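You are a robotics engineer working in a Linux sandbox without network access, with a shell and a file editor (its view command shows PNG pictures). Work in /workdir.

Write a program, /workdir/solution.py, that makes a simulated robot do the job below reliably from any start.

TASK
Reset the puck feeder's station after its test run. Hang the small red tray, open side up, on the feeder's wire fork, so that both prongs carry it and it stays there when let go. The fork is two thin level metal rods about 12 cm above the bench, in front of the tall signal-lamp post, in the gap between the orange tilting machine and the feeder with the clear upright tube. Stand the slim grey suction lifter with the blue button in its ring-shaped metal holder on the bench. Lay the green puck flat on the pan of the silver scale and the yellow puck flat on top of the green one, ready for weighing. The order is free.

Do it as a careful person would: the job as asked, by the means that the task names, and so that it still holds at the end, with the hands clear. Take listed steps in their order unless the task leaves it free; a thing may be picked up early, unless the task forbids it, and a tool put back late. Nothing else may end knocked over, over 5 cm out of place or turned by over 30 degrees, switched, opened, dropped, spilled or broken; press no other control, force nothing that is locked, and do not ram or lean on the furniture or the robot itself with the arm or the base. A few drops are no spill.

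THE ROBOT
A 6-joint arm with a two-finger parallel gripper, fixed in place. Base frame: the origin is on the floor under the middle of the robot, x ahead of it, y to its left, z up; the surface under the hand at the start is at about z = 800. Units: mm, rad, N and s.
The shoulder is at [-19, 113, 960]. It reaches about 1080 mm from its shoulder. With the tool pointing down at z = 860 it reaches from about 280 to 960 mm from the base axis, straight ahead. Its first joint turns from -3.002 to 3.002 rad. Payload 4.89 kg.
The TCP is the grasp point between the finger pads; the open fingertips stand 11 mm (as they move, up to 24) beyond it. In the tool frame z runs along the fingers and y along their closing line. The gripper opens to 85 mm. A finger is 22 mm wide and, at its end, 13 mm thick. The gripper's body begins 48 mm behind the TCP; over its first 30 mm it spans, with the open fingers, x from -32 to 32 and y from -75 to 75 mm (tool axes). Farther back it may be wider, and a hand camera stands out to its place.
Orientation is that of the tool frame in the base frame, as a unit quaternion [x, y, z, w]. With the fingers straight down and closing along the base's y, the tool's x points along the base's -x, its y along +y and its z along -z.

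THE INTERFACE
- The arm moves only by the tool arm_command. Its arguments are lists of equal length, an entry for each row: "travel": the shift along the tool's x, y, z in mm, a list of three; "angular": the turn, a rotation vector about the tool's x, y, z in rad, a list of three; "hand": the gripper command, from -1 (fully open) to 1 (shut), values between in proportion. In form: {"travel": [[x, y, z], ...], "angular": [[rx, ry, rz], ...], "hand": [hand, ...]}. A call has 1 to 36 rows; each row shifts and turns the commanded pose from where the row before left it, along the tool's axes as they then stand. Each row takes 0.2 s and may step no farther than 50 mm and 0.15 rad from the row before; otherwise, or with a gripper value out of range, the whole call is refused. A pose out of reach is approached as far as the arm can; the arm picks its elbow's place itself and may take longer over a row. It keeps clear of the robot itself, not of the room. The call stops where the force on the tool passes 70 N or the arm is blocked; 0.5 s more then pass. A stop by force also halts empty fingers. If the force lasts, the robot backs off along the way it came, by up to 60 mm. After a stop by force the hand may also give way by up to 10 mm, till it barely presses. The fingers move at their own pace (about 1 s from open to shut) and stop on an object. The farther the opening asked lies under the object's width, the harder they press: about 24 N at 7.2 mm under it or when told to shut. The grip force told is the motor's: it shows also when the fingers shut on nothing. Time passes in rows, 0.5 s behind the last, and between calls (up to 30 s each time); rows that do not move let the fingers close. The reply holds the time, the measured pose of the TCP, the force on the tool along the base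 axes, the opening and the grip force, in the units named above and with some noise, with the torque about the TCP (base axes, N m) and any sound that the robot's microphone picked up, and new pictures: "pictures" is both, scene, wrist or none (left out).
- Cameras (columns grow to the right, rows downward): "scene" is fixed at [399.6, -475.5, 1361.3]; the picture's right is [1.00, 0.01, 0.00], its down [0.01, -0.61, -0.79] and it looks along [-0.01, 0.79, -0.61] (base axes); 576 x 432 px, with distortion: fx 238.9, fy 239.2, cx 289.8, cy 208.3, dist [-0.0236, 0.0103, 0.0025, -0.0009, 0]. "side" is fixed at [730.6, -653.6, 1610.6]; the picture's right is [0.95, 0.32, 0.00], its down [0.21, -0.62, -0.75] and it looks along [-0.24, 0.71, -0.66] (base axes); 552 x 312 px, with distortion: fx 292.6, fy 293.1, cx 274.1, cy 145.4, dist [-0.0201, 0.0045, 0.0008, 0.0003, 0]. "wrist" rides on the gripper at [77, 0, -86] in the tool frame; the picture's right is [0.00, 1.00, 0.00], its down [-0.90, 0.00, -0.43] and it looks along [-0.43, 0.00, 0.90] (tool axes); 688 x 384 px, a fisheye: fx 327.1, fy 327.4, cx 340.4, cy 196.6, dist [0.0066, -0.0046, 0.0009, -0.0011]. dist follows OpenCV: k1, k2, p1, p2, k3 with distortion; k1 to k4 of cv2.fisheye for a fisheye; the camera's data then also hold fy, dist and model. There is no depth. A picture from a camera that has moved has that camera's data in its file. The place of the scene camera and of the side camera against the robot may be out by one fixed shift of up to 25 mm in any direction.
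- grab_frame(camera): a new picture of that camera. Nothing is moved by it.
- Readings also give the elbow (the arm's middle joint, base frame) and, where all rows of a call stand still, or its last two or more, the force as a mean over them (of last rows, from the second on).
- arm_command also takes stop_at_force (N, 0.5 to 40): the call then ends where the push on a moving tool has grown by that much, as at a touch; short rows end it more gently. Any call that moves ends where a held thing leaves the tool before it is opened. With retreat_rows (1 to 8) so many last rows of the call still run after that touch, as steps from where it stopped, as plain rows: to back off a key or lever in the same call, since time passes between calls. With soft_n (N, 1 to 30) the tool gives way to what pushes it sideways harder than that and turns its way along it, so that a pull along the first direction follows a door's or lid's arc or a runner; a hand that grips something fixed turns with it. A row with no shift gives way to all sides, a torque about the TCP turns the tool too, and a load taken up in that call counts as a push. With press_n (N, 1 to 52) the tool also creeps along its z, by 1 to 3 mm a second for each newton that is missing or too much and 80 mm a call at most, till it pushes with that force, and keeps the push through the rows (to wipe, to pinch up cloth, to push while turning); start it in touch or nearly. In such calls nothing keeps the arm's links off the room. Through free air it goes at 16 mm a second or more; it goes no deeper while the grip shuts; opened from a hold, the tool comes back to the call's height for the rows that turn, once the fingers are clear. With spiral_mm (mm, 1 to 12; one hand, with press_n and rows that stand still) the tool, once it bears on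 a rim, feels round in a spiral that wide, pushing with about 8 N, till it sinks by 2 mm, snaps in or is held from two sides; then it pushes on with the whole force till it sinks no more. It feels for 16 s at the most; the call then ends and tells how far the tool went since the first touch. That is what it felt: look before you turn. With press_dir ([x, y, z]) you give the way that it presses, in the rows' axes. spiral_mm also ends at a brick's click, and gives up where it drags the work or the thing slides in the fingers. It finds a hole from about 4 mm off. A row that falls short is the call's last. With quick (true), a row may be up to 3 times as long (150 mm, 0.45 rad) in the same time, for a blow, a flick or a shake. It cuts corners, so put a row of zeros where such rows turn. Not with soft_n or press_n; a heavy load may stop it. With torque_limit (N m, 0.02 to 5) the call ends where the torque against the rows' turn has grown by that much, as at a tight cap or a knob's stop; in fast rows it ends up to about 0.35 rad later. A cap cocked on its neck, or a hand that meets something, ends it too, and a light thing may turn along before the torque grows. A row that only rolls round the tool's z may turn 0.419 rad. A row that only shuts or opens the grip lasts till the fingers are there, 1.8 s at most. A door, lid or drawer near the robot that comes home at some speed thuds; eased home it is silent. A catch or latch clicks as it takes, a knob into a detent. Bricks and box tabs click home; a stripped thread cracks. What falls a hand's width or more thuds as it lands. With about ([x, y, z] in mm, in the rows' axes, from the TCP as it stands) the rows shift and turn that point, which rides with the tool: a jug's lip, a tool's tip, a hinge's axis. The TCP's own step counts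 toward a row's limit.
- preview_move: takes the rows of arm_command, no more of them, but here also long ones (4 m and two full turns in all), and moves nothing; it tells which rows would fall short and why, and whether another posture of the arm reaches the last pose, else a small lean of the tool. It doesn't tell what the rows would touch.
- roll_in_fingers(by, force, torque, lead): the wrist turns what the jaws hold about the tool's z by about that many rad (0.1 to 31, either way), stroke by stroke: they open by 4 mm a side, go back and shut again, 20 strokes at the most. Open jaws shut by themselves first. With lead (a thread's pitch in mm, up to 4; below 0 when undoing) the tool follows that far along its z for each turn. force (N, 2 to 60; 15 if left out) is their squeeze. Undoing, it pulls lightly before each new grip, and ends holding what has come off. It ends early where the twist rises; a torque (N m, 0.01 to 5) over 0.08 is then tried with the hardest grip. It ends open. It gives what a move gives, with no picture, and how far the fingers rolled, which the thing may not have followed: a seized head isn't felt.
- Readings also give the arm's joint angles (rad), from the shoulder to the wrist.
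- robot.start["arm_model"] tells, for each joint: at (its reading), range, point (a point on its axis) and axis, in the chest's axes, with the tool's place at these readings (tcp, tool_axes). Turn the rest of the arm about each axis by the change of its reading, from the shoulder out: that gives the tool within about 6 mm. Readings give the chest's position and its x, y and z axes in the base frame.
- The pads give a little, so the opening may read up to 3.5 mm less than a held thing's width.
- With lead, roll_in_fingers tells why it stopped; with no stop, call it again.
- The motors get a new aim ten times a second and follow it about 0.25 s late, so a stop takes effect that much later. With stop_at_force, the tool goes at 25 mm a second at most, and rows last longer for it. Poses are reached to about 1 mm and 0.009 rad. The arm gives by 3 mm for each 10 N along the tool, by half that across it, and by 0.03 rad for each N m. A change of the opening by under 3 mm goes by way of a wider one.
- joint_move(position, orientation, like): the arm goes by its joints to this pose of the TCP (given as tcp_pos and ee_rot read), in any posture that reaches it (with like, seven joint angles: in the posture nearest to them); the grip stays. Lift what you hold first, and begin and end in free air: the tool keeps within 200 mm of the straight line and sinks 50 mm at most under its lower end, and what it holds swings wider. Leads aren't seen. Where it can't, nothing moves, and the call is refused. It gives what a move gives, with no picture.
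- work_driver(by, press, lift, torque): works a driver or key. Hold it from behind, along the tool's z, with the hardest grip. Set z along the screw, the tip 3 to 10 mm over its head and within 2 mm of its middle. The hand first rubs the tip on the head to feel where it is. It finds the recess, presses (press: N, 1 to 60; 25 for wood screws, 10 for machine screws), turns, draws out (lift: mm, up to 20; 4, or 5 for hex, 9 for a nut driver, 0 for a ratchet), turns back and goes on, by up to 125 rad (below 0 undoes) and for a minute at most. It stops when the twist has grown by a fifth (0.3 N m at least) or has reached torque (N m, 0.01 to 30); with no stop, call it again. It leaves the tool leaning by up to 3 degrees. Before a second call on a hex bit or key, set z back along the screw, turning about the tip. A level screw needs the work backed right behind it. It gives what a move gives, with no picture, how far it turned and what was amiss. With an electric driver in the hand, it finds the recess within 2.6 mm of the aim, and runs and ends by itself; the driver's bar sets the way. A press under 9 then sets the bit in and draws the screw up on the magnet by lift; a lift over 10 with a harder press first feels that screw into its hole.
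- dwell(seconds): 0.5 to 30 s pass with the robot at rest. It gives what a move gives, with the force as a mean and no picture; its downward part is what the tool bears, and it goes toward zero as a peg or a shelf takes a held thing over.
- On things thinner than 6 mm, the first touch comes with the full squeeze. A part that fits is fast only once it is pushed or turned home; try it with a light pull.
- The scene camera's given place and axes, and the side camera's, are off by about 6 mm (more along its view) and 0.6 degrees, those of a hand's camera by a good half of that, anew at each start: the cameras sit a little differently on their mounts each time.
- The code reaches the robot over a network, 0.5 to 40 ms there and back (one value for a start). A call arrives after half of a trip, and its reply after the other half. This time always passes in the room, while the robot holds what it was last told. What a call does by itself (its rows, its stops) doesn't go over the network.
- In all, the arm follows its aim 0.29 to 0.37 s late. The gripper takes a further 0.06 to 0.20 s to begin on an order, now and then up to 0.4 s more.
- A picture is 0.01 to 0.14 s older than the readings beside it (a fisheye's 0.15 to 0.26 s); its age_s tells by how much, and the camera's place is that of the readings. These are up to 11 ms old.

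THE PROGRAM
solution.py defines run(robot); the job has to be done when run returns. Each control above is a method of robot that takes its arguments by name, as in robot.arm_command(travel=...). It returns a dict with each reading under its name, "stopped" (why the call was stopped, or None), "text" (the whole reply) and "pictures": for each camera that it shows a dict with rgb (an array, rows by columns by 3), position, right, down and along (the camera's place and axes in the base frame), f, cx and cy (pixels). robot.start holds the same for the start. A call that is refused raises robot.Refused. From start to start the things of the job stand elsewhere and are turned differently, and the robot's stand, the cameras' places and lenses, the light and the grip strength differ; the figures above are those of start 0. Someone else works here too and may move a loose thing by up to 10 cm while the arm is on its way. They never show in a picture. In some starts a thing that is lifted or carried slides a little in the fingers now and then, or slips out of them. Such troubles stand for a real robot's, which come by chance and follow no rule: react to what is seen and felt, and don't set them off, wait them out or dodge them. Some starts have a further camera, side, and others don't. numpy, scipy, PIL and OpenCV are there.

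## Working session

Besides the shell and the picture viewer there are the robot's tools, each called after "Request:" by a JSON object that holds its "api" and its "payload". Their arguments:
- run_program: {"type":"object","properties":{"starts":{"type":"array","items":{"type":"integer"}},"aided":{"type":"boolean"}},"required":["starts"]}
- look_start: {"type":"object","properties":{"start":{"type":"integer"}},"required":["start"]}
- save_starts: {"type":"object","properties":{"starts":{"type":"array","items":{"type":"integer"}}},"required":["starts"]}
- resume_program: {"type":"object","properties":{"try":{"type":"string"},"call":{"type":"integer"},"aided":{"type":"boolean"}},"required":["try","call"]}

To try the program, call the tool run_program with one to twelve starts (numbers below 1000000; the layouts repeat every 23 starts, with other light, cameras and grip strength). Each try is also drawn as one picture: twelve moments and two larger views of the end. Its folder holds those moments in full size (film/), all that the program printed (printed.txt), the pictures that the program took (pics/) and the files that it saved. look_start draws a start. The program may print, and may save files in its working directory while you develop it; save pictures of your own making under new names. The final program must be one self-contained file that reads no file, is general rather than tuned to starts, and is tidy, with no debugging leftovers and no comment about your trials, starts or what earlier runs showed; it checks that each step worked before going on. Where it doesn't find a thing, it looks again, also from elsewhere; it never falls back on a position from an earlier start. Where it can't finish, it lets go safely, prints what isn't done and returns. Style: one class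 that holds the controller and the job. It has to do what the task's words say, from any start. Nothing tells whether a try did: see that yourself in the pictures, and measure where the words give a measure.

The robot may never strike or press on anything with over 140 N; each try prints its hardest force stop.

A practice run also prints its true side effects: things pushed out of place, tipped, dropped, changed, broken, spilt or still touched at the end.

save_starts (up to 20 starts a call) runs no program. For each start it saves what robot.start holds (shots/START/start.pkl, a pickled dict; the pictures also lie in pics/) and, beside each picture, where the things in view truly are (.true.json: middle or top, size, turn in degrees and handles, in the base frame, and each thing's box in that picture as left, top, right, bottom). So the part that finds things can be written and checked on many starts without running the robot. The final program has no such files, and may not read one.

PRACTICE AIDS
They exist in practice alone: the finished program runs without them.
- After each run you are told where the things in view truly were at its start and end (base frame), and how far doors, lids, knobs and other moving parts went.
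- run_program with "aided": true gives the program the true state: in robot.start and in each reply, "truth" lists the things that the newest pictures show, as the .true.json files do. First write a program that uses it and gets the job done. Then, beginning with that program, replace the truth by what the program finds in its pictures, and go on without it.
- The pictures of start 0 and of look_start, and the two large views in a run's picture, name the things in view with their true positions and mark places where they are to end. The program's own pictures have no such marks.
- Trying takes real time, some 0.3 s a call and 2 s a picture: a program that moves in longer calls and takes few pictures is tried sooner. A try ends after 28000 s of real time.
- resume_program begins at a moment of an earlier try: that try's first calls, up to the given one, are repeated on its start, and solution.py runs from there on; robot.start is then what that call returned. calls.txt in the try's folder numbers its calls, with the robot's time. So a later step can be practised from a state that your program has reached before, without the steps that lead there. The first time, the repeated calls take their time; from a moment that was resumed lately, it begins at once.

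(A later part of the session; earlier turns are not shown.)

```bash
cd /workdir && sed -n 1,330p src/c_control.py
```

```text
# ---------------------------------------------------------------- the controller and the job

class StationReset:
    """Finds the station with the hand camera, plans clear moves among its fixtures and does the job.

    A step that goes wrong raises RuntimeError; the job loop then lets go, looks again and retries.
    """

    def __init__(self, robot):
        self.robot = robot
        self.station = None   # the station's frame in the base frame
        self.fork = None      # the middle of the prongs' top
        self.things = {}      # name: pose, of the loose things where they were last seen
        self.held = None      # name of the thing in the hand
        self.in_hand = None   # its pose in the tool frame
        self.mount = np.eye(4)
        self.white = None
        self.command = -1.0
        self.read(robot.start)
        self.measure_arm(robot.start)

    # ------------------------------------------------------------ the arm

    def read(self, reply):
        self.opening, self.push = float(reply["width"]), float(reply["wrist_force"][2])
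        self.tool = frame(reply["tcp_pos"], Rotation.from_quat(reply["ee_rot"]).as_rotvec())
        heading = heading_of(self.tool, 1) - np.pi / 2
        forward = self.tool[0, 2] * np.cos(heading) + self.tool[1, 2] * np.sin(heading)
        joints = reply["joint angles"]
        nearby = joints[0] - joints[-1]
        self.pose = np.r_[reply["tcp_pos"], nearby + wrap(heading - nearby), np.arctan2(forward, -self.tool[2, 2])]
        if self.held and self.opening < GRIPS[self.held][1] * 0.4:
            name, self.held = self.held, None
            self.things[name] = frame(np.r_[middle_of(name, self.tool @ self.in_hand)[:2], BENCH])
            raise RuntimeError(f"the {name} slipped out of the fingers")
        return reply

    def measure_arm(self, start):
        model = start["arm_model"]
        points, axes = np.array(model["point"]), np.array(model["axis"])
        side = axes[1]

        def span(a, b):
            return np.linalg.norm(np.cross(points[b] - points[a], side))

        wrist = points[5] + axes[5] * ((points[6] - points[5]) @ axes[5])
        self.arm = SimpleNamespace(
            base=points[0] + start["chest position"], limits=np.array(model["range"])[[0, 1, 3, 4, 6]],
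            offsets=(points[[1, 3, 5]] - points[0]) @ side, upper=span(1, 3), fore=span(3, 4),
            link=np.linalg.norm(wrist - points[5]), hand=np.linalg.norm(model["tcp"] - wrist))
        self.arm.limits[0] = np.clip(self.arm.limits[0], -MAST_SWING, np.pi)

    def posture(self, poses):
        """For tool poses: whether the arm takes each with ease, and balls that cover the arm there."""
        arm, axes = self.arm, tool_axes(poses)
        wrist = poses[:, :3] - arm.hand * axes[..., 2] - arm.base
        radius = np.hypot(wrist[:, 0], wrist[:, 1])
        swing = np.arctan2(wrist[:, 1], wrist[:, 0]) - np.arcsin(np.minimum(arm.offsets[2] / radius, 1))
        out, up = np.c_[np.cos(swing), np.sin(swing), 0 * swing], np.array([0, 0, 1.0])
        side = np.cross(up, out)
        link = np.cross(axes[..., 2], side)
        bend = np.linalg.norm(link, axis=1)
        link = unit(link)
        knee = wrist - arm.link * link
        ahead, above = (knee * out).sum(1), knee[:, 2]
        cosine = (ahead ** 2 + above ** 2 - arm.upper ** 2 - arm.fore ** 2) / (2 * arm.upper * arm.fore)
        elbow = np.arccos(np.clip(cosine, -1, 1))
        shoulder = np.arctan2(ahead, above) - np.arctan2(arm.fore * np.sin(elbow), arm.upper + arm.fore * np.cos(elbow))
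        pitch = shoulder + elbow + np.pi / 2 - np.arctan2((link * out).sum(1), link[:, 2])
        roll = np.arctan2((link * axes[..., 1]).sum(1), -(link * axes[..., 0]).sum(1))
        roll = swing - poses[:, 3] + wrap(roll - swing + poses[:, 3])
        joints = np.c_[swing, shoulder, elbow, pitch, roll]
        easy = (((joints > arm.limits[:, 0] + 0.12) & (joints < arm.limits[:, 1] - 0.12)).all(1)
                & (elbow > 0.25) & (bend > 0.3) & (ahead > 120))
        bent = arm.upper * (np.sin(shoulder)[:, None] * out + np.cos(shoulder)[:, None] * up)
        fore_end = knee + (arm.offsets[1] - arm.offsets[2]) * side
        tubes = [(wrist, knee - 35 * link, 4, 41), (knee, fore_end - 35 * side, 4, 41),
                 (fore_end, bent + arm.offsets[1] * side, 10, 45)]
        centres = np.concatenate([np.linspace(a, b, count, axis=1) for a, b, count, _ in tubes], 1) + arm.base
        return easy, centres, np.concatenate([[radius] * count for _, _, count, radius in tubes])

    def unwound(self, poses):
        """The same tool poses, with the headings counted so that the wrist stays within its turn."""
        poses = np.array(poses, float)
        bearing = np.arctan2(poses[..., 1] - self.arm.base[1], poses[..., 0] - self.arm.base[0]) - 0.2
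        poses[..., 3] = bearing + wrap(poses[..., 3] - bearing)
        return poses

    def obstacles(self, skip):
        fixed = [solid for name, solid in FIXTURES.items() if name not in skip]
        if "lifter" not in self.things:
            fixed.append(LOOSE_THINGS_BOUND)
        solids = [(self.station @ place, half, radius) for place, half, radius in fixed]
        return solids + [prism(place @ frame((0, 0, SIZES[name][0][2] / 2)), *SIZES[name])
                         for name, place in self.things.items() if name not in skip and name != self.held]

    def clearance(self, poses, opening=None, skip=()):
        """The least room round the arm, the hand and its load at each pose; negative where it can't be."""
        shape, poses = np.shape(poses)[:-1], np.reshape(poses, (-1, 5))
        balls = hand_balls(self.opening if opening is None else opening)
        own = len(balls)
        if self.held:
            (length, width, height), radius = SIZES[self.held]
            rim = outline((length, width), radius, np.linspace(0, height, 2 + int(height / 40)))[::4]
            points = np.r_[rim, (rim + np.roll(rim, 1, 0)) / 2, rim[::3] * (0.4, 0.4, 1)]
            balls = np.r_[balls, np.c_[apply(self.in_hand, points), np.zeros(len(points))]]
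        easy, arm_centres, arm_radii = self.posture(poses)
        centres = np.einsum("nij,kj->nki", tool_axes(poses[easy]), balls[:, :3]) + poses[easy, None, :3]
        room = (centres[:, FINGER_BALLS:own, 2] - balls[FINGER_BALLS:own, 3]).min(1) - BENCH
        own_base = prism(frame(self.arm.base - (0, 0, 100)), (400, 400, 340), 200)
        room = np.minimum(room, (distance_to(own_base, centres) - balls[:, 3]).min(1))
        centres, radii = np.concatenate([centres, arm_centres[easy]], 1), np.r_[balls[:, 3], arm_radii]
        for solid in self.obstacles(skip):
            room = np.minimum(room, (distance_to(solid, centres) - radii).min(1))
        result = np.full(len(poses), -100.0)
        result[easy] = room
        return result.reshape(shape)

    def best_ways(self, ways, costs, opening=None, skip=(), least=3.0):
        """Those lists of tool poses that have room, the roomiest and cheapest first."""
        ways = np.array(ways)
        ways[..., 3] += (self.unwound(ways[:, 0]) - ways[:, 0])[:, None, 3]
        room = self.clearance(ways, opening, skip).min(1)
        costs = costs + 0.15 * np.maximum(18 - room, 0) + 0.15 * np.abs(ways[:, 0, 3] - self.pose[3])
        return [ways[k] for k in np.argsort(costs) if room[k] > least]

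    def rows(self, poses):
        frames = [self.tool] + [tool_frame(pose) for pose in poses]
        steps = [np.linalg.inv(a) @ b for a, b in zip(frames, frames[1:])]
        return {"travel": [step[:3, 3].tolist() for step in steps], "hand": [self.command] * len(steps),
                "angular": [Rotation.from_matrix(step[:3, :3]).as_rotvec().tolist() for step in steps]}

    def reaches(self, corners):
        """Whether the robot itself lets the arm follow these poses."""
        poses = interpolate([self.pose, *corners], 150, 0.6)[1:37]
        return "row" not in str(self.robot.preview_move(**self.rows(poses)).get("would fall short"))

    def send(self, corners, step=35.0, touch=None):
        """Move through tool poses in straight lines; True if a touch ended the move."""
        poses = interpolate([self.pose, *corners], step, 0.11)[1:]
        options = {"stop_at_force": touch} if touch else {}
        for first in range(0, len(poses), 36):
            reply = self.read(self.robot.arm_command(**self.rows(poses[first:first + 36]), **options))
            if touch and "as much as was asked" in (reply["stopped"] or ""):
                return True
            if reply["stopped"]:
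                raise RuntimeError(f"a move was cut short ({reply['stopped']})")
        if np.linalg.norm(self.pose[:3] - poses[-1, :3]) > 10:
            raise RuntimeError("the arm fell short of its aim")
        return False

    def trim(self, pose, tolerance=0.8):
        """Go the short way to a pose and take out what is left of the error."""
        for _ in range(4):
            error = pose - self.pose
            if np.linalg.norm(error[:3]) < tolerance and np.abs(error[3:]).max() < 0.006:
                break
            self.send([pose], step=15.0)

    def routes(self, start, goal, rise, skip=()):
        """The corners of routes that keep clear of everything, the shortest first.  A load is carried low."""
        lowest, routes = max(start[2], goal[2]), [[start, goal]]
        for height in [lowest + step for step in (0, 25, 60, 120, 200, 300, 400) if step <= rise]:
            a, b = np.r_[start[:2], height, start[3:]], np.r_[goal[:2], height, goal[3:]]
            routes.append([start, a, b, goal])
            for hub in HUBS:
                turn = [np.r_[self.at(*hub)[:2], height, pose[3:]] for pose in (start, (start + goal) / 2, goal)]
                routes += [[start, turn[1], goal], [start, a, turn[1], b, goal], [start, a, turn[0], turn[2], b, goal]]
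        metric = (1, 1, 4 if self.held else 1, 120, 120)
        routes.sort(key=lambda route: np.linalg.norm(np.diff(route, axis=0) * metric, axis=1).sum()
                    + (self.overflight(route) if self.held else 0))
        ends, tight = np.minimum(self.clearance([start, goal], skip=skip), 20) - 3, []
        for route in routes:
            poses = interpolate(route, 15, 0.08)
            room = self.clearance(poses, skip=skip)
            gone = np.linalg.norm((poses[:, None] - [start, goal]) * (1, 1, 1, 150, 150), axis=2)
            if (room > np.minimum((ends + 0.06 * gone).min(1), 20)).all():
                yield route[1:]
            elif (room > np.minimum((ends + 0.02 * gone).min(1), 8)).all():
                tight.append(route[1:])
        yield from tight

    def overflight(self, route):
        """A cost for carrying the load over the blocks or the bench's edge, where a slip would do harm."""
        points = interpolate(route, 20, 10)[:, :3] * (1, 1, 0) + (0, 0, BENCH)
        risky = apply(np.linalg.inv(self.station), points)[:, 0] < BENCH_EDGE + 40
        if "block tray" in self.things:
            risky |= distance_to(prism(self.things["block tray"], *SIZES["block tray"]), points) < 35
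        return 80.0 * risky.sum()

    def travel(self, ways, skip=()):
        """Go to the first pose of the first way that can be reached, and return that way."""
        for rise, way in itertools.product((30, 400) if self.held else (400,), ways[:5]):
            for route in itertools.islice(self.routes(self.pose, way[0], rise, skip), 4):
                if self.reaches([*route, *way[1:]]):
                    self.send(route, step=25.0 if self.held else 40.0)
                    return way
        raise RuntimeError("no clear way for the arm")

    def set_opening(self, opening):
        self.command = float(np.clip(1 - 2 * opening / FULLY_OPEN, -1, 1))
        self.read(self.robot.arm_command(travel=[[0, 0, 0]], angular=[[0, 0, 0]], hand=[self.command]))

    # ------------------------------------------------------------ looking

    def at(self, x, y, z=BENCH):
        """A point of the station's frame in the base frame."""
        return apply(self.station, (x, y, z))

    def snap(self):
        """A picture of the hand camera, with the arm at rest."""
        self.read(self.robot.dwell(seconds=0.5))
        picture = self.robot.grab_frame(camera="wrist")["pictures"]["wrist"]
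        axes = np.array([picture["right"], picture["down"], picture["along"]]).T
        given = frame(picture["position"], Rotation.from_matrix(axes).as_rotvec())
        shot = SimpleNamespace(
            rgb=np.asarray(picture["rgb"]), given=given, camera=given @ self.mount, tool=self.tool,
            opening=self.opening, focal=np.array([picture["f"], picture.get("fy", picture["f"])]),
            centre=np.array([picture["cx"], picture["cy"]]), dist=np.asarray(picture.get("dist", [0.0]), float),
            white=self.white, layers={})
        shot.clear = clear_view(shot)
        if self.white is None:
            self.white = shot.white = white_level([shot])
        return shot

    def look_at(self, point, distance, heading, slant):
        """Picture a point from about this distance, heading and slant, or the nearest that has room."""
        turn, tip, stretch = np.reshape(np.meshgrid(
            np.arange(-12, 12) * 15 * DEG, np.arange(-2, 4) * 10 * DEG, (1.0, 1.25, 1.6)), (3, -1))
        poses = np.zeros((len(turn), 5))
        poses[:, 3], poses[:, 4] = heading + turn, slant + tip - SIGHT_ANGLE
        sight = distance * stretch[:, None] * (-np.sin(SIGHT_ANGLE), 0, np.cos(SIGHT_ANGLE))
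        poses[:, :3] = point - np.einsum("nij,nj->ni", tool_axes(poses), CAMERA_AT + sight)
        self.travel(self.best_ways(poses[:, None], np.abs(turn) + 2.5 * np.abs(tip) + 2 * stretch, least=25))
        return self.snap()

    def survey(self, views):
        """Pictures of the work area from many sides."""
        self.set_opening(FULLY_OPEN)
        facing, shots = heading_of(self.station), []
        for x, y, distance, heading, slant in views:
            with contextlib.suppress(RuntimeError):
                shots.append(self.look_at(self.at(x, y), distance, facing + heading * DEG, slant * DEG))
        if len(shots) < 2:
            raise RuntimeError("no room to look from")
        return shots

    def fork_views(self):
        """Pictures into the gap between the tilting machine and the feeder, one after the other."""
        for x, y, z, heading, lean in FORK_VIEWS:
            pose = np.r_[self.at(x, y, z), heading_of(self.station) + heading * DEG, lean * DEG]
            with contextlib.suppress(RuntimeError):
                self.travel(self.best_ways([[pose]], 0, least=12))
                yield self.snap()

    def find_station(self):
        """Look round from high up; the slots give the station's heading, the orange cradle its rough place."""
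        self.send([np.r_[self.pose[:2], max(self.pose[2], LOOKOUT_HEIGHT), self.pose[3:]]])
        shots = [self.snap()]
        swing = np.arctan2(self.pose[1], self.pose[0])
        for fan in ((-18, 8, 34), (-32, -5, 21, 48)):
            facing = swing + wrap(2 * (slot_heading(shots) - swing)) / 2
            for angle in sorted(facing + np.array(fan) * DEG, reverse=bool(self.pose[3] > facing)):
                place = self.arm.base[:2] + 470 * np.array([np.cos(angle), np.sin(angle)])
                pose = np.r_[place, LOOKOUT_HEIGHT, angle, -5 * DEG]
                if self.reaches([pose]):
                    self.send([pose], step=45.0)
                    shots.append(self.snap())
            turned = frame(turn=(0, 0, facing))
            grid = plane(turned, (0, 1100), (-700, 1100), CRADLE[2, 3], 8.0)
            orange, _ = mean_over(shots, "orange", grid, least=2)
            match = cv2.blur(orange ** 2, (13, 37)) - 0.5 * cv2.blur(orange ** 2, (25, 49))
            rough = frame(grid.reshape(-1, 3)[match.argmax()] - apply(turned, CRADLE[:3, 3])) @ turned
            if match.max() > 0.25 and self.pin_station(shots, rough, 140, 1.5):
                return shots
        raise RuntimeError("the station was not found")

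    def pin_station(self, shots, rough, reach, step):
        """Place the station's frame by the ring of the holder; False if that doesn't show."""
        ring, plainness = holder_ring(shots, rough, reach, step)
        if plainness > 0.13:
            self.station = frame((ring - apply(rough, HOLDER_AT)) * (1, 1, 0)) @ rough
        return plainness > 0.13

    def map_station(self):
        """Find the station, correct the hand camera's mounting and note where the loose things are."""
        far = self.find_station()
        near = self.survey(SURVEY)
        self.white = white_level(far + near)
        for shot in far + near:
            shot.white, shot.layers = self.white, {}
        self.mount = mount_error(far + near)
        for shot in far + near:
            shot.camera = shot.given @ self.mount
        turn = wrap(2 * (slot_heading(far + near) - heading_of(self.station))) / 2
        if not self.pin_station(near, self.station @ frame(turn=(0, 0, turn)), 50, 0.5):
            self.station = None
            raise RuntimeError("the lifter's holder was not found")
        for name in SIZES:
            self.note(name, far + near)

    def find_fork(self):
        shots = []
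        for shot in self.fork_views():
            shots.append(shot)
            offset = prong_offset(shots, self.station) if len(shots) > 1 else None
            if offset is not None:
                self.fork = self.at(offset, 0, PRONG_TOP)
                return
        raise RuntimeError("the fork was not found")

    def note(self, name, shots, near=None):
        """Note where these pictures show a thing, anywhere or near a point; False if they don't."""
        area = self.station, *WORK_AREA
        if near is not None:
            reach = 130 + max(SIZES[name][0][:2]) * 0.7
            area = frame(near * (1, 1, 0), (0, 0, heading_of(self.station))), (-reach, reach), (-reach, reach)
        place = find_thing(shots, name, area, self.things.get(name) if len(shots) == 1 else None)
        if place is not None:
            self.things[name] = place
        return place is not None

    def locate(self, *names):
        """Look at things that lie together from two sides; if one isn't there, search the whole bench."""
        missing = list(names)
        if names[0] in self.things:
            middle = middle_of(names[0], self.things[names[0]])
            self.set_opening(FULLY_OPEN)
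```

```bash
cd /workdir && sed -n 331,640p src/c_control.py; cat src/z_run.py; cat dev/log.py
```

```text
            if np.linalg.norm((middle - self.at(0, 0))[:2]) < 110:
                shots = list(itertools.islice(self.fork_views(), 2))
            else:
                shots = [self.look_at(middle, 310, self.pose[3], 22 * DEG)]
                side = -1 if self.pose[3] > np.arctan2(middle[1], middle[0]) else 1
                shots.append(self.look_at(middle, 310, self.pose[3] + side * 65 * DEG, 32 * DEG))
            missing = [name for name in names if len(shots) < 2 or not self.note(name, shots, middle)]
        for views in (SURVEY, WIDE_SURVEY):
            if missing:
                for name in missing:
                    self.things.pop(name, None)
                shots = self.survey(views)
                seen = [name for name in SIZES if self.note(name, shots)]
                missing = [name for name in missing if name not in seen]
        if missing:
            raise RuntimeError(f"the {missing[0]} was not found")

    def measure_grip(self):
        """See how the load sits in the fingers, in which it may have slid or turned; returns the picture."""
        shot, best, best_share = self.snap(), None, 0.3
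        spread = (4, 0.7, 4, 0.01, 0.08, 0.01)
        for turn, slide in itertools.product((0, 0.15, -0.15, 0.35, -0.35), (0, 9)):
            sunk = frame((0, 0, -slide)) @ self.tool @ frame(turn=(0, turn, 0)) @ self.in_hand
            place, share = fit_outline([shot], self.held, sunk, self.tool, spread)
            if share > best_share:
                best, best_share = place, share + 0.02
            if best_share > (0.55 if self.held == "lifter" else 0.85):
                break
        if best is None:
            raise RuntimeError(f"the {self.held} doesn't sit in the fingers as it should")
        self.in_hand = np.linalg.inv(self.tool) @ best
        return shot

    # ------------------------------------------------------------ taking and setting down

    def grasps(self, name, place, for_fork=False):
        """Ways (hover, lifted, grip) to take a thing that lies at `place`, and what each costs."""
        around, width = np.arange(0, 360, 15) * DEG, GRIPS[name][1]
        if name == "tray":
            length, across, height = TRAY_SIZE
            if for_fork:
                liked, leans, depth = FORK_LEAN, FORK_LEAN + np.array([0, -2]) * DEG, 13
                spots = [(0, -27, (TRAY_WALL - across) / 2), (np.pi, 27, (across - TRAY_WALL) / 2)]
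            else:
                liked, leans, depth = 10 * DEG, np.arange(-20, 41, 10) * DEG, 19
                spots = [(turn, 0, side * (across - TRAY_WALL) / 2) for turn in (0, np.pi) for side in (-1, 1)]
                spots += [(turn * np.pi / 2, side * (length - TRAY_WALL) / 2, 0) for turn in (-1, 1) for side in (-1, 1)]
            grips = np.concatenate([aimed(apply(place, (x, y, height - depth)), [heading_of(place) + turn], leans,
                                          finger_reach(width)) for turn, x, y in spots])
        elif name != "lifter":
            liked, leans = 0.0, np.arange(-30, 41, 10) * DEG
            grips = aimed(apply(place, (0, 0, 11)), around, leans, short_of(11, width, leans))
        elif slant_of(place) < 45 * DEG:
            liked = 25 * DEG
            grips = aimed(apply(place, (0, 0, LIFTER_GRIP)), around, np.arange(5, 46, 10) * DEG)
        else:
            liked, leans = -45 * DEG, np.array([-55, -45, -35, -25]) * DEG
            grips = aimed(apply(place, (0, 0, LIFTER_GRIP - 14)), [heading_of(place, 2)], leans,
                          short_of(LIFTER_RADIUS, width, leans))
        ways = np.stack([shifted(grips, 75), shifted(grips, 38), grips], 1)
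        return ways, 2 * np.abs(grips[:, 4] - liked)

    def plan_grasp(self, name, for_fork=False):
        place = self.things[name]
        if for_fork:
            return self.fork_grasps(place)
        below = [other for other in ("scale", "green puck") if place[2, 3] > BENCH + 10 and name != "lifter"]
        return self.best_ways(*self.grasps(name, place), GRIPS[name][0], (name, *below))

    def fork_grasps(self, place, least=3.0):
        """Leaning ways to take the tray from `place` that let it go on to the fork by a low route."""
        now, found = (self.held, self.in_hand), []
        self.held = None
        for way in self.best_ways(*self.grasps("tray", place, True), GRIPS["tray"][0], ("tray",), least):
            self.held, self.in_hand = "tray", np.linalg.inv(tool_frame(way[-1])) @ place
            for entry, _, _ in self.fork_ways()[:1]:
                route = next(self.routes(way[1], entry, 30), None)
                if route is not None and self.overflight([way[1], *route]) < 200:
                    found.append(way)
        self.held, self.in_hand = now
        return found

    def fork_ways(self):
        """Ways (entry, over, seat) to slide the held tray in above the prongs and lower it onto them."""
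        across, along = self.station[:3, 0], self.station[:3, 1]
        twist = wrap(2 * heading_of(tool_frame((0, 0, 0, 0, FORK_LEAN)) @ self.in_hand)) / 2
        ways, costs = [], []
        for turn, tilt, x, y in itertools.product((2, 4, 6), (-3, -1.5, 0, 1.5, 3), (0, 3, 6), (0, -3)):
            heading = heading_of(self.station) + (90 + turn) * DEG - twist
            seat, = self.holding_at(self.fork + x * across + y * along, [heading], tilt * DEG)
            over = shifted(seat, up=PRONG_TIP_RISE + 5 + abs(tilt))
            ways.append([over + np.r_[12 * across - 140 * along, 0, 0], over, seat])
            costs.append(0.04 * turn + 0.12 * abs(tilt) + 0.04 * x - 0.05 * y)
        return self.best_ways(ways, np.array(costs))

    def pick(self, name, for_fork=False):
        """Take a thing, with a last look from just above it in case it has been moved."""
        opening, width, slack = GRIPS[name]
        for _ in range(4):
            ways = self.plan_grasp(name, for_fork)
            if not ways:
                raise RuntimeError(f"no room to take the {name}")
            self.set_opening(opening)
            way, planned = self.travel(ways), self.things[name]
            if not self.note(name, [self.snap()], middle_of(name, planned)):
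                self.locate(name)
                continue
            ways = self.plan_grasp(name, for_fork)
            change = [np.linalg.norm((other[-1] - way[-1]) * (1, 1, 1, 100, 200)) for other in ways]
            if min(change, default=np.inf) < 18:
                break
        else:
            raise RuntimeError(f"the {name} didn't stay in view")
        hover, lifted, grip = ways[int(np.argmin(change))]
        if self.send([lifted], touch=5):
            self.send([hover])
            raise RuntimeError(f"something is in the way of the {name}")
        self.trim(lifted)
        blocked = self.send([grip], step=4.0, touch=4)
        if not blocked:
            self.trim(grip)
            self.set_opening(0)
        if blocked or abs(self.opening - width) > slack:
            self.set_opening(opening)
            self.send([hover])
            raise RuntimeError(f"the fingers missed the {name}")
        self.held, self.in_hand = name, np.linalg.inv(self.tool) @ self.things[name]
        self.send([shifted(grip, up=4), lifted], step=8.0)

    def holding_at(self, point, headings, tilt=0.0):
        """Tool poses that hold the load upright, or tilted a little, with its underside at this point."""
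        up = self.in_hand[:3, 2]
        poses = aimed(point, headings, np.arctan2(-up[0], -up[2]) + np.atleast_1d(tilt))
        poses[:, :3] -= tool_axes(poses) @ self.in_hand[:3, 3]
        return poses

    def lower(self, seat, slack=5.0):
        """Lower the load till something carries it; True if that is at the height of `seat`."""
        touched = self.send([shifted(seat, up=-slack - 2)], step=1.5, touch=3)
        return touched and abs(self.pose[2] - seat[2]) < slack

    def release(self, skip=()):
        """Open the fingers a little and draw them back along their own line."""
        name, self.held = self.held, None
        self.things[name] = self.tool @ self.in_hand
        self.set_opening(self.opening + (13 if name == "tray" else 20))
        self.back_off((name, *skip))

    def back_off(self, skip):
        backs = shifted(np.tile(self.pose, (7, 1)), np.arange(0, 70, 10)[:, None])
        room = self.clearance(backs, skip=skip)
        free = np.logical_and.accumulate(room > min(room[0], 6) - 3)
        self.send([backs[max(free.sum() - 1, 3)]], step=6.0, touch=4)

    def deliver(self, plan, skip, look_for=None):
        """Bring the load along a way (entry, over, seat) from `plan`, feel it seated and let go."""
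        self.travel(plan())
        for nudge in ((0, 0), (0, 0), (3, 0), (-3, 0), (0, 3), (0, -3)):
            shot = self.measure_grip()
            if look_for:
                self.note(look_for, [shot], middle_of(look_for, self.things[look_for]))
            ways = [way + np.r_[apply(frame(turn=(0, 0, way[0, 3])), (*nudge, 0)), 0, 0] for way in plan()[:5]]
            entry, over, seat = self.travel(ways, skip)
            self.trim(entry)
            if not self.send([over], step=5.0, touch=4):
                self.trim(over)
                if self.lower(seat):
                    return self.release(skip)
                self.send([over], step=5.0)
            self.send([entry], step=8.0)
        raise RuntimeError(f"the {self.held} could not be seated")

    def set_aside(self, for_fork=False):
        """Set the load down on a free spot of the bench; the tray, if asked, so that it can go to the fork."""
        points = plane(self.station, *SPARE_AREA, BENCH, 40.0).reshape(-1, 3)
        seats = np.concatenate([self.holding_at(point, self.pose[3] + np.arange(-8, 9) * 20 * DEG) for point in points])
        costs = np.linalg.norm(seats[:, :2] - self.pose[:2], axis=1) / 300
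        if for_fork:
            twist = heading_of(self.tool @ self.in_hand) - self.pose[3]
            costs += 2 * np.abs(np.cos(seats[:, 3] + twist - heading_of(self.station)))
            costs += np.abs(apply(np.linalg.inv(self.station), seats[:, :3])[:, 0] - 60) / 120
        ways = self.best_ways(np.stack([shifted(seats, up=40), shifted(seats, up=15), seats], 1), costs, least=15)
        if for_fork:
            serving = (way for way in ways[:60] if self.fork_grasps(tool_frame(way[-1]) @ self.in_hand, least=10))
            ways = list(itertools.islice(serving, 4))
        _, over, seat = self.travel(ways)
        if not self.send([over], step=4.0, touch=3):
            self.lower(seat, slack=12)
        self.release()

    # ------------------------------------------------------------ the job

    def goal(self, name):
        """Where the middle of a thing's underside belongs."""
        if name == "lifter":
            return self.at(*HOLDER_AT[:2], BENCH + SEAT_HEIGHT)
        if name == "tray":
            return self.fork
        if name == "green puck":
            return apply(self.things["scale"], (0, PAN_OFFSET, SCALE_SIZE[2]))
        return apply(self.things["green puck"], (0, 0, PUCK_HEIGHT))

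    def is_done(self, name):
        """Whether a thing was last seen where it belongs."""
        needs = {"green puck": "scale" in self.things, "tray": self.fork is not None,
                 "yellow puck": name == "yellow puck" and self.is_done("green puck")}
        if name not in self.things or name == self.held or not needs.get(name, True):
            return False
        place = self.things[name]
        off = place[:3, 3] - self.goal(name)
        sideways, slant = {"lifter": (9, 14), "tray": (11, 7), "green puck": (22, 7), "yellow puck": (7, 7)}[name]
        askew = name == "tray" and abs(np.cos(heading_of(place) - heading_of(self.station))) > np.sin(9 * DEG)
        return np.hypot(*off[:2]) < sideways and abs(off[2]) < 5 and slant_of(place) < slant * DEG and not askew

    def seat_lifter(self):
        def plan():
            seats = self.holding_at(self.goal("lifter"), self.pose[3] + np.arange(-12, 12) * 15 * DEG)
            ways = np.stack([shifted(seats, up=70), shifted(seats, up=38), seats], 1)
            return self.best_ways(ways, 0, skip=skip, least=8)

        skip = "holder", "holder foot"
        self.pick("lifter")
        self.deliver(plan, skip)
        self.locate("lifter")

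    def hang_tray(self):
        if self.fork is None:
            self.find_fork()
        if not self.plan_grasp("tray", for_fork=True):
            self.pick("tray")
            self.set_aside(for_fork=True)
        self.pick("tray", for_fork=True)
        self.deliver(self.fork_ways, ())
        self.locate("tray")

    def lay_puck(self, name):
        def plan():
            seats = self.holding_at(self.goal(name), self.pose[3] + np.arange(-12, 12) * 15 * DEG)
            ahead = 45 * np.c_[np.cos(seats[:, 3]), np.sin(seats[:, 3]), np.zeros((len(seats), 3))]
            ways = np.stack([shifted(seats, up=28) + ahead * (name == "yellow puck"), shifted(seats, up=9), seats], 1)
            return self.best_ways(ways, 0, skip=skip, least=8)

        skip = "scale", "green puck"
        if name == "green puck":
            if "scale" not in self.things:
                self.locate("scale")
            self.clear_yellow_puck()
        elif not self.is_done("green puck"):
            raise RuntimeError("the green puck has to lie on the pan first")
        self.pick(name)
        self.deliver(plan, skip, "green puck" if name == "yellow puck" else None)
        self.locate(name, "scale")

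    def clear_yellow_puck(self):
        """Take the yellow puck away if it lies on the green one or on the pan's middle."""
        if "yellow puck" in self.things:
            yellow = self.things["yellow puck"][:3, 3]
            on_green = np.linalg.norm(yellow - self.goal("yellow puck")) < 40 and yellow[2] > BENCH + 10
            if on_green or np.linalg.norm((yellow - self.goal("green puck"))[:2]) < 62:
                self.pick("yellow puck")
                self.set_aside()

    def let_go(self):
        """After trouble: set down what is still held and get the fingers clear."""
        with contextlib.suppress(RuntimeError):
            if self.held:
                self.set_aside()
            else:
                self.back_off(tuple(GRIPS))

    def attempt(self, action, *arguments):
        try:
            action(*arguments)
            return True
        except (RuntimeError, self.robot.Refused) as trouble:
            print(f"trouble: {trouble}")
            if self.station is not None:
                self.let_go()
            return False

    def run(self):
        steps = {"lifter": self.seat_lifter, "tray": self.hang_tray,
                 "green puck": lambda: self.lay_puck("green puck"), "yellow puck": lambda: self.lay_puck("yellow puck")}
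        if any(self.attempt(self.map_station) for _ in range(3)):
            unsure = {name for name in steps if name not in self.things}
            for _ in range(6):
                for name, step in steps.items():
                    for _ in range(2):
                        if name in unsure and self.attempt(self.locate, name):
                            unsure.remove(name)
                        if name not in unsure and not self.is_done(name) and not self.attempt(step):
                            unsure.add(name)
                if not unsure and all(map(self.is_done, steps)):
                    break
            self.attempt(self.park)
        undone = [name for name in steps if self.station is None or not self.is_done(name)]
        print("not done: " + ", ".join(undone) if undone else "done")

    def park(self):
        self.look_at(self.at(-20, -520), 480, heading_of(self.station), 10 * DEG)
        self.set_opening(FULLY_OPEN)


def run(robot):
    StationReset(robot).run()


def run(robot):
    import pickle,time,traceback
    np.set_printoptions(suppress=True,linewidth=220,precision=1)
    out=open('log.txt','w'); state=dict(truth=[],clock=0,n=0,rep=None,calls=0); metas=[]
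    def log(*a): print('%4d %6.1f'%(state['calls'],state['clock']),*a,file=out,flush=True)
    class Rob:
        Refused=robot.Refused; start=robot.start
        def __getattr__(s,k):
            def f(**kw):
                r=getattr(robot,k)(**kw); state['calls']+=1
                if k=='grab_frame': state['truth']=r.get('truth') or []; state['n']+=1
                if 'clock' in r: state['clock']=r['clock']
                if 'wrist_force' in r:
                    state['rep']=r
                    extra=[l for l in r['text'].split('\n') if l.split(':')[0] not in('clock','tcp_pos','ee_rot','wrist_force','moment','width','finger_force','joint angles','elbow','chest position','chest axes',"joints allow a turn about the tool's z of")]
                    if extra or r['stopped']: log('   !',k,r['tcp_pos'],'F',r['wrist_force'],'w',r['width'],' | '.join(extra)[:220])
                if k=='preview_move' and 'row' in str(r.get('would fall short')): log('   preview',r['text'][-150:])
                return r
            return f
    TN={'tray':'catch tray','lifter':'suction lifter','green puck':'puck','yellow puck':'puck','scale':'bench scale','block tray':'block tray'}
    def vs(name,P):
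        c=apply(P,(0,0,64.5)) if name=='lifter' else middle_of(name,P)
        tt=[t for t in state['truth'] if t['name']==TN[name]]
        s='at %s slant %.1f'%(c,slant_of(P)/DEG)
        if tt:
            t=min(tt,key=lambda t:np.linalg.norm(t['centre']-c)); s+=' ERR %s true tilt %s'%(c-t['centre'],t.get('tilt'))
            if name=='tray': s+=' yawerr %.1f'%(wrap(2*(heading_of(P)-(t['yaw']+90)*DEG))/2/DEG)
        return s
    G=globals(); fo=G['fit_outline']; shares=[]
    def fo2(*a):
        r=fo(*a); shares.append(round(r[1],2)); return r
    G['fit_outline']=fo2
    class J(StationReset):
        def st(s,p=None):
            p=s.pose if p is None else p
            return np.r_[apply(np.linalg.inv(s.station),p[:3]),(p[3]-heading_of(s.station))/DEG,p[4]/DEG] if s.station is not None else p
        def snap(s):
            sh=super().snap(); sh.n=state['n']-1
            metas.append(dict({k:v for k,v in vars(sh).items() if k not in('rgb','layers','clear')},held=s.held,in_hand=s.in_hand,things=dict(s.things),truth=state['truth'],station=s.station))
            return sh
        def note(s,name,shots,near=None):
            shares.clear(); r=super().note(name,shots,near)
            log('note',name,'pics',shots[0].n,'-',shots[-1].n,'shares',list(map(float,shares)),vs(name,s.things[name]) if r else 'NOT FOUND'); return r
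        def measure_grip(s):
            shares.clear(); old=s.in_hand
            try: sh=super().measure_grip()
            finally: log('grip',s.held,'pic',state['n']-1,'shares',list(map(float,shares)))
            d=s.in_hand@np.linalg.inv(old)
            log('     moved',d[:3,3],Rotation.from_matrix(d[:3,:3]).as_rotvec()/DEG,vs(s.held,s.tool@s.in_hand),'| before:',vs(s.held,s.tool@old).split('ERR')[-1]); return sh
        def lower(s,seat,slack=5.0):
            r=super().lower(seat,slack); log('lower',r,'dz %.1f'%(s.pose[2]-seat[2]),s.st(),'F',state['rep']['wrist_force']); return r
        def pick(s,name,for_fork=False):
            log('PICK',name,for_fork); super().pick(name,for_fork); log('picked',s.st(),'w',s.opening,'F',state['rep']['wrist_force'],state['rep']['finger_force'])
        def release(s,skip=()):
            super().release(skip); log('released',s.st())
        def find_fork(s):
            super().find_fork(); tt=[t for t in state['truth'] if 'fork' in t['name']]; log('fork',s.fork,s.fork-tt[0]['top'] if tt else '','mount',s.mount[:3,3])
        def attempt(s,action,*a):
            def act(*a):
                try: action(*a)
                except Exception as e: log('TROUBLE',e,s.st(),[f.name for f in traceback.extract_tb(e.__traceback__)][1:]); raise
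            return super().attempt(act,*a)
    j=J(Rob())
    try: (G.get('main') or J.run)(j)
    finally:
        log('END cpu %.0f pics %d'%(time.process_time(),state['n'])); pickle.dump((metas,j.mount,j.white,j.station),open('metas.pkl','wb'))
```

View /workdir/runs/012_start2/film.png

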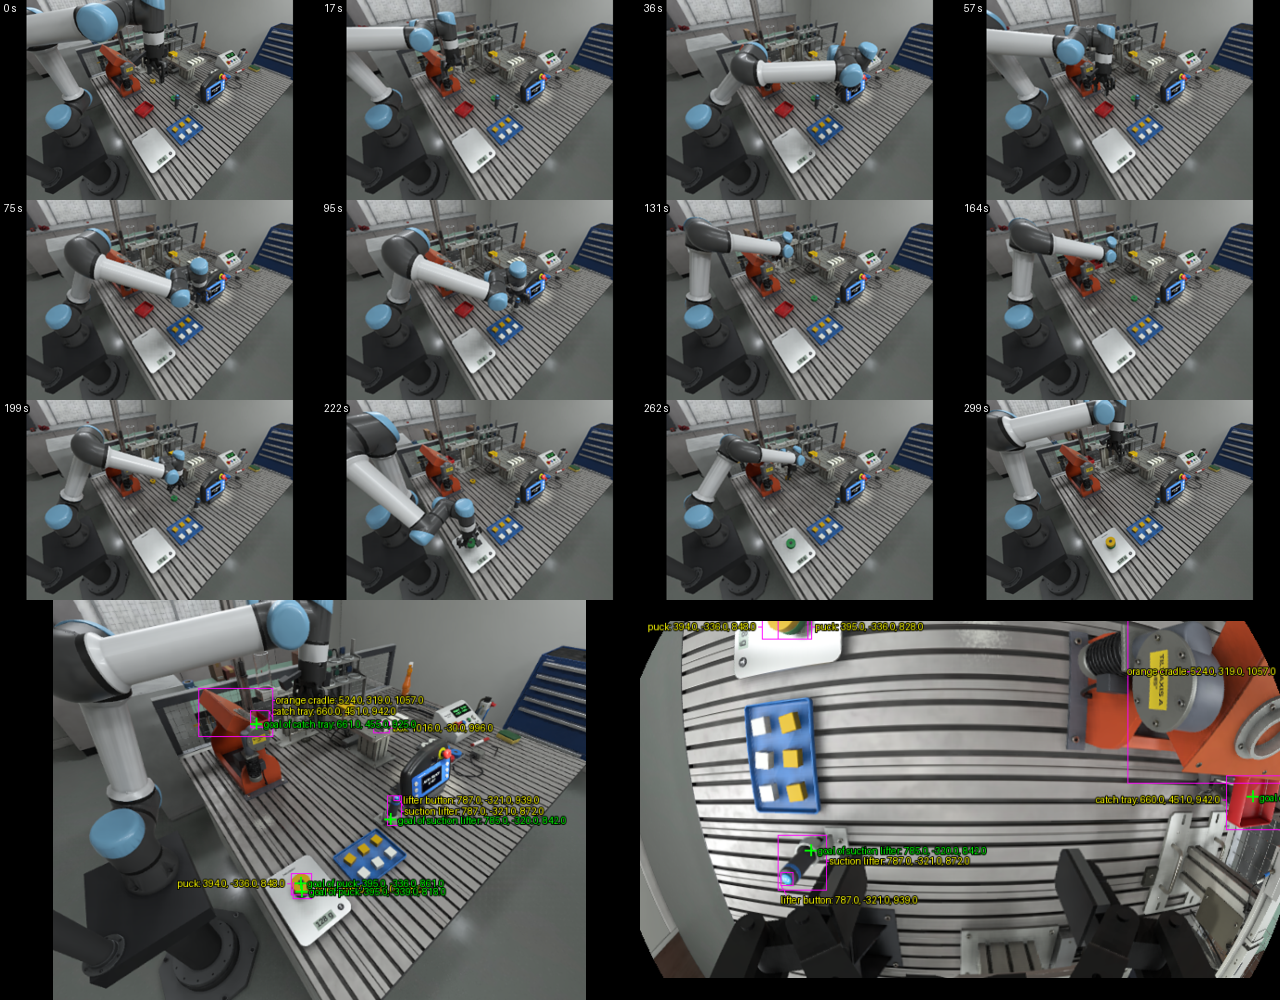

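```bash
cd /workdir && sed -i "s/'chest axes',\"joints allow/'chest axes','mean force',\"joints allow/" dev/log.py && grep -v 'mean force' runs/012_start2/log.txt | cut -c1-230
```

```text
  44   45.1 note lifter pics 0 - 10 shares [0.57] at [ 707.4 -210.   864.5] slant 0.0 ERR [-0.6 -1.   0.5] true tilt 0
  44   45.1 note green puck pics 0 - 10 shares [0.89] at [ 760.6 -128.4  810. ] slant 0.0 ERR [-0.4 -1.4  0. ] true tilt 0
  44   45.1 note yellow puck pics 0 - 10 shares [0.9] at [754.1 166.2 810. ] slant 0.0 ERR [-0.9 -1.8  0. ] true tilt 0
  44   45.1 note tray pics 0 - 10 shares [1.0] at [503.6 -86.7 817.5] slant 0.0 ERR [-0.4 -1.7  0.5] true tilt 0 yawerr 0.2
  44   45.1 note scale pics 0 - 10 shares [] at [ 394.2 -356.   809. ] slant 0.0 ERR [-0.8  1.   0. ] true tilt 0
  44   45.1 note block tray pics 0 - 10 shares [0.97] at [ 630.  -379.   812.5] slant 0.0 ERR [-0.  -2.   4.5] true tilt 0
  44   45.1 PICK lifter False
  49   60.5 note lifter pics 11 - 11 shares [0.6] at [ 705.9 -210.   864.5] slant 0.0 ERR [-2.1 -1.   0.5] true tilt 0
  55   70.9 picked [  30.4 -668.6  937.6   15.5   24.9] w 31.0 F [0.1, 0.3, -1.8] 22.6
  59   74.6 grip lifter pic 12 shares [0.55]
  59   74.6      moved [ 2.  -0.1 -1.9] [-0.1 -1.8  0. ] at [ 782.9 -321.5  942.7] slant 1.7 ERR [-3.1 -1.5  0.7] true tilt 1 | before:  [-1.8 -1.  -0.2] true tilt 1
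  69   89.4    ! arm_command [787.0, -319.9, 912.3] F [0.1, 0.4, -0.1] w 31.0 stopped in row 27: the force on the tool changed by as much as was asked; the commanded pose now lies on the row's line, as far along as the tool got
  69   89.4 lower True dz 1.5 [ 126.7 -773.6  912.3   15.5   23.5] F [0.1, 0.4, -0.1]
  71   93.8 released [ 103.1 -780.4  967.2   15.5   23.2]
  80  101.5 note lifter pics 13 - 14 shares [0.5, 0.08, 0.15, 0.1, 0.14, 0.16, 0.2, 0.17, 0.39, 0.15, 0.17] at [ 786.6 -321.3  872.5] slant 0.0 ERR [-0.4 -0.3  0.5] true tilt 0
  88  114.8 fork [660.2 453.8 925. ] [-0.8 -1.2  0. ] mount [-2.3  0.7 -6.7]
  88  114.8 PICK tray True
  93  136.6 note tray pics 17 - 17 shares [1.0] at [503.5 -85.6 817.5] slant 0.0 ERR [-0.5 -0.6  0.5] true tilt 0 yawerr 0.0
 102  157.3 picked [-209.3 -599.1  868.7   15.3   37.9] w 2.7 F [-0.2, 0.3, -0.2] 18.4
 106  164.9 grip tray pic 18 shares [0.99]
 106  164.9      moved [-0.6  0.6 -0.4] [-0.4 -1.8  0. ] at [670.3 312.8 958.9] slant 1.8 ERR [-0.7 -0.2  1.9] true tilt 0 yawerr 0.2 | before:  [ 0.2 -0.9 -0.3] true tilt 0 yawerr -0.0
 110  168.5    ! arm_command [717.4, 282.5, 976.5] F [-0.2, 0.6, -0.9] w 2.7 stopped in row 5: the force on the tool changed by as much as was asked; the commanded pose now lies on the row's line, as far along as the tool got
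 113  170.6 grip tray pic 19 shares [0.95]
 113  170.6      moved [0.  0.3 0.4] [-0.2  0.4 -0. ] at [672.4 310.  952.2] slant 0.6 ERR [-1.6  0.   1.2] true tilt 2 yawerr 1.1 | before:  [-1.2  0.1  1.8] true tilt 2 yawerr 1.0
 118  181.8    ! arm_command [704.6, 409.9, 967.2] F [0.1, 0.7, -1.1] w 2.7 stopped in row 9: the force on the tool changed by as much as was asked; the commanded pose now lies on the row's line, as far along as the tool got
 118  181.8 lower True dz 2.2 [ 43.9 -43.8 967.2  91.5  36.8] F [0.1, 0.7, -1.1]
 120  186.7 released [  43.6  -79.1 1015.3   91.6   36.8]
 129  193.4 note tray pics 20 - 21 shares [0.77, 0.89, 0.42, 0.41] at [659.8 447.1 943.9] slant 0.8 ERR [-0.2 -3.9  1.9] true tilt 0 yawerr -0.1
 129  193.4 PICK green puck False
 134  199.6 note green puck pics 22 - 22 shares [1.0] at [ 760.5 -127.4  810. ] slant 0.0 ERR [-0.5 -0.4  0. ] true tilt 0
 140  210.7 picked [ 100.4 -580.4  860.9   89.9   -0. ] w 54.0 F [0.8, -0.3, -0.6] 22.7
 144  215.9 grip green puck pic 23 shares [0.79, 0.78, 0.79, 0.78, 0.79, 0.78, 0.79, 0.65, 0.79, 0.8]
 144  215.9      moved [ 0.9 -0.2  0.1] [ 0.1 -3.1  0. ] at [ 394.6 -340.3  855.1] slant 2.8 ERR [-0.4 -0.3  0.1] true tilt 0 | before:  [-0.6 -0.1  0.2] true tilt 0
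 154  226.7    ! arm_command [395.0, -336.5, 842.2] F [-0.3, -0.3, 0.5] w 54.0 stopped in row 7: the force on the tool changed by as much as was asked; the commanded pose now lies on the row's line, as far along as the tool got
 154  226.7 lower True dz 1.3 [-265.3 -790.4  842.2   90.5   -3.3] F [-0.3, -0.3, 0.5]
 156  231.1 released [-265.6 -788.3  903.1   90.5   -3.1]
 165  239.2 note green puck pics 24 - 25 shares [0.98] at [ 394.6 -336.7  828. ] slant 0.0 ERR [-0.4 -0.7 -0. ] true tilt 0
 165  239.2 note scale pics 24 - 25 shares [] at [ 394.5 -357.4  809. ] slant 0.0 ERR [-0.5 -0.4  0. ] true tilt 0
 165  239.2 PICK yellow puck False
 170  246.5 note yellow puck pics 26 - 26 shares [1.0] at [747.7 244.6 810. ] slant 0.0 ERR [-0.3 -0.4  0. ] true tilt 0
 175  251.5 note yellow puck pics 27 - 27 shares [1.0] at [747.9 244.5 810. ] slant 0.0 ERR [-0.1 -0.5  0. ] true tilt 0
 182  263.5 picked [ 103.8 -217.3  860.7  -30.1  -20. ] w 54.0 F [-1.0, -0.2, -0.1] 22.9
 186  270.9 grip yellow puck pic 28 shares [1.0]
 186  270.9      moved [ 0.4 -0.1  0.7] [-0.  -1.4 -0. ] at [ 433.2 -358.9  879.5] slant 1.4 ERR [ 0.2 -0.9 -0.5] true tilt 0 | before:  [ 0.5 -0.9  0.1] true tilt 0
 186  270.9 note green puck pics 28 - 28 shares [0.82] at [ 395.  -336.9  828. ] slant 0.0 ERR [-0.  -0.9 -0. ] true tilt 0
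 193  279.8    ! arm_command [399.5, -339.2, 863.8] F [0.3, 0.1, 1.1] w 54.0 stopped in row 9: the force on the tool changed by as much as was asked; the commanded pose now lies on the row's line, as far along as the tool got
 193  279.8 lower True dz -0.3 [-260.8 -793.1  863.8  -30.2  -21.5] F [0.3, 0.1, 1.1]
 195  284.2 released [-240.5 -804.4  922.1  -30.2  -21.4]
 204  292.2 note yellow puck pics 29 - 30 shares [1.0] at [ 393.8 -337.1  848. ] slant 0.0 ERR [-0.2 -1.1 -0. ] true tilt 0
 204  292.2 note scale pics 29 - 30 shares [] at [ 393.5 -357.4  809. ] slant 0.0 ERR [-1.5 -0.4  0. ] true tilt 0
 209  298.6 END cpu 49 pics 32
```

```bash
cd /workdir; ls runs runs/012_start2; sed -n 100,122p runs/012_start2/calls.txt | cut -c1-250
```

```text
runs:
002_start1
004_start0
005_start0
006_start11
007_start0
008_start0
008_start1
008_start2
009_start1
010_start4
011_start1
011_start11
011_start12
011_start13
011_start17
011_start19
011_start21
011_start3
011_start32
011_start4
011_start5
011_start7
012_start2

runs/012_start2:
calls.txt
film
film.png
log.txt
metas.pkl
pics
printed.txt
solution.py
100 153.9 s arm_command
101 155.4 s arm_command
102 157.3 s arm_command
103 157.8 s preview_move
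104 163.9 s arm_command
105 164.9 s dwell
106 164.9 s grab_frame
107 165.3 s preview_move
108 166.2 s arm_command
109 167.1 s arm_command
110 168.5 s arm_command
111 169.6 s arm_command
112 170.6 s dwell
113 170.7 s grab_frame
114 171.1 s preview_move
115 172.0 s arm_command
116 178.5 s arm_command
117 179.4 s arm_command
118 181.8 s arm_command
119 183.6 s arm_command
120 186.7 s arm_command
121 188.6 s arm_command
122 188.6 s preview_move
```

```bash
cd /workdir && cat dev/lib.py mont.py; ls runs/012_start2/pics | head -80
```

```text
import sys,pickle,types,numpy as np,cv2,json,glob
sys.path.insert(0,'/workdir')
def build(*extra):
    src=''.join(open('/workdir/src/'+f).read() for f in ('a_geometry.py','b_vision.py','c_control.py')+extra)
    m=types.ModuleType('sol'); exec(compile(src,'sol','exec'),m.__dict__); return m
from mont import mont
def bgr(s): return s.rgb[...,::-1].copy()
import tab2
def fake(S,n):
    class R:
        def __init__(s,st): s.start=st
        def dwell(s,**k): return s.start
        def grab_frame(s,**k): return s.start
        def preview_move(s,**k): return {}
    j=S.StationReset(R(pickle.load(open(f'/workdir/shots/{n}/start.pkl','rb'))))
    o,a,_=tab2.station(n); j.station=S.frame(np.r_[o,0],(0,0,a)); return j
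STARTS=[1,3,4,5,7,11,12,13,17,19,21,32]
def survey(S,n,run='011',cal=True):
    import os
    A,B,F,rough=pickle.load(open(f'/workdir/runs/{run}_start{n}/survey.pkl','rb'))
    j=fake(S,n); w=S.white_level(A+B)
    for s in A+B+F: s.white=w; s.layers={}; s.clear=S.clear_view(s)
    f=f'/workdir/runs/{run}_start{n}/mount.npy'
    if not os.path.exists(f): np.save(f,S.mount_error(A+B))
    j.mount=np.load(f); j.white=w
    if cal:
        for s in A+B+F: s.camera=s.given@j.mount
    return j,A,B,F
def rgb_over(S,shots,pts):
    out=[]
    for s in shots:
        p=S.project(s,pts); m=S.sample(s.clear,p)
        out.append((cv2.remap(s.rgb,p.astype(np.float32),None,cv2.INTER_CUBIC)*(0.3+0.7*m[...,None])).astype(np.uint8)[::-1,:,::-1])
    return out
import sys,cv2,numpy as np
def mont(files,out,cols=3,scale=1.0,label=True):
    ims=[]
    for f in files:
        im=cv2.imread(f) if isinstance(f,str) else f
        if scale!=1: im=cv2.resize(im,None,fx=scale,fy=scale,interpolation=cv2.INTER_CUBIC if scale>1 else cv2.INTER_AREA)
        ims.append(im)
    h=max(i.shape[0] for i in ims);w=max(i.shape[1] for i in ims)
    rows=(len(ims)+cols-1)//cols
    M=np.zeros((rows*h,cols*w,3),np.uint8)
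    for k,i in enumerate(ims):
        M[k//cols*h:k//cols*h+i.shape[0],k%cols*w:k%cols*w+i.shape[1]]=i
        if label and isinstance(files[k],str): cv2.putText(M,files[k][-32:],(k%cols*w+3,k//cols*h+12),0,0.4,(0,255,255),1)
    cv2.imwrite(out,M)
if __name__=='__main__':
    mont(sys.argv[4:],sys.argv[1],int(sys.argv[2]),float(sys.argv[3]))
000_scene.json
000_scene.png
000_side.json
000_side.png
000_wrist.json
000_wrist.png
003_wrist.json
003_wrist.png
008_wrist.json
008_wrist.png
012_wrist.json
012_wrist.png
017_wrist.json
017_wrist.png
023_wrist.json
023_wrist.png
027_wrist.json
027_wrist.png
032_wrist.json
032_wrist.png
037_wrist.json
037_wrist.png
042_wrist.json
042_wrist.png
046_wrist.json
046_wrist.png
051_wrist.json
051_wrist.png
057_wrist.json
057_wrist.png
070_wrist.json
070_wrist.png
090_wrist.json
090_wrist.png
095_wrist.json
095_wrist.png
100_wrist.json
100_wrist.png
104_wrist.json
104_wrist.png
110_wrist.json
110_wrist.png
126_wrist.json
126_wrist.png
133_wrist.json
133_wrist.png
147_wrist.json
147_wrist.png
151_wrist.json
151_wrist.png
157_wrist.json
157_wrist.png
168_wrist.json
168_wrist.png
187_wrist.json
187_wrist.png
191_wrist.json
191_wrist.png
197_wrist.json
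197_wrist.png
202_wrist.json
202_wrist.png
214_wrist.json
214_wrist.png
229_wrist.json
229_wrist.png
234_wrist.json
234_wrist.png
238_wrist.json
238_wrist.png
```

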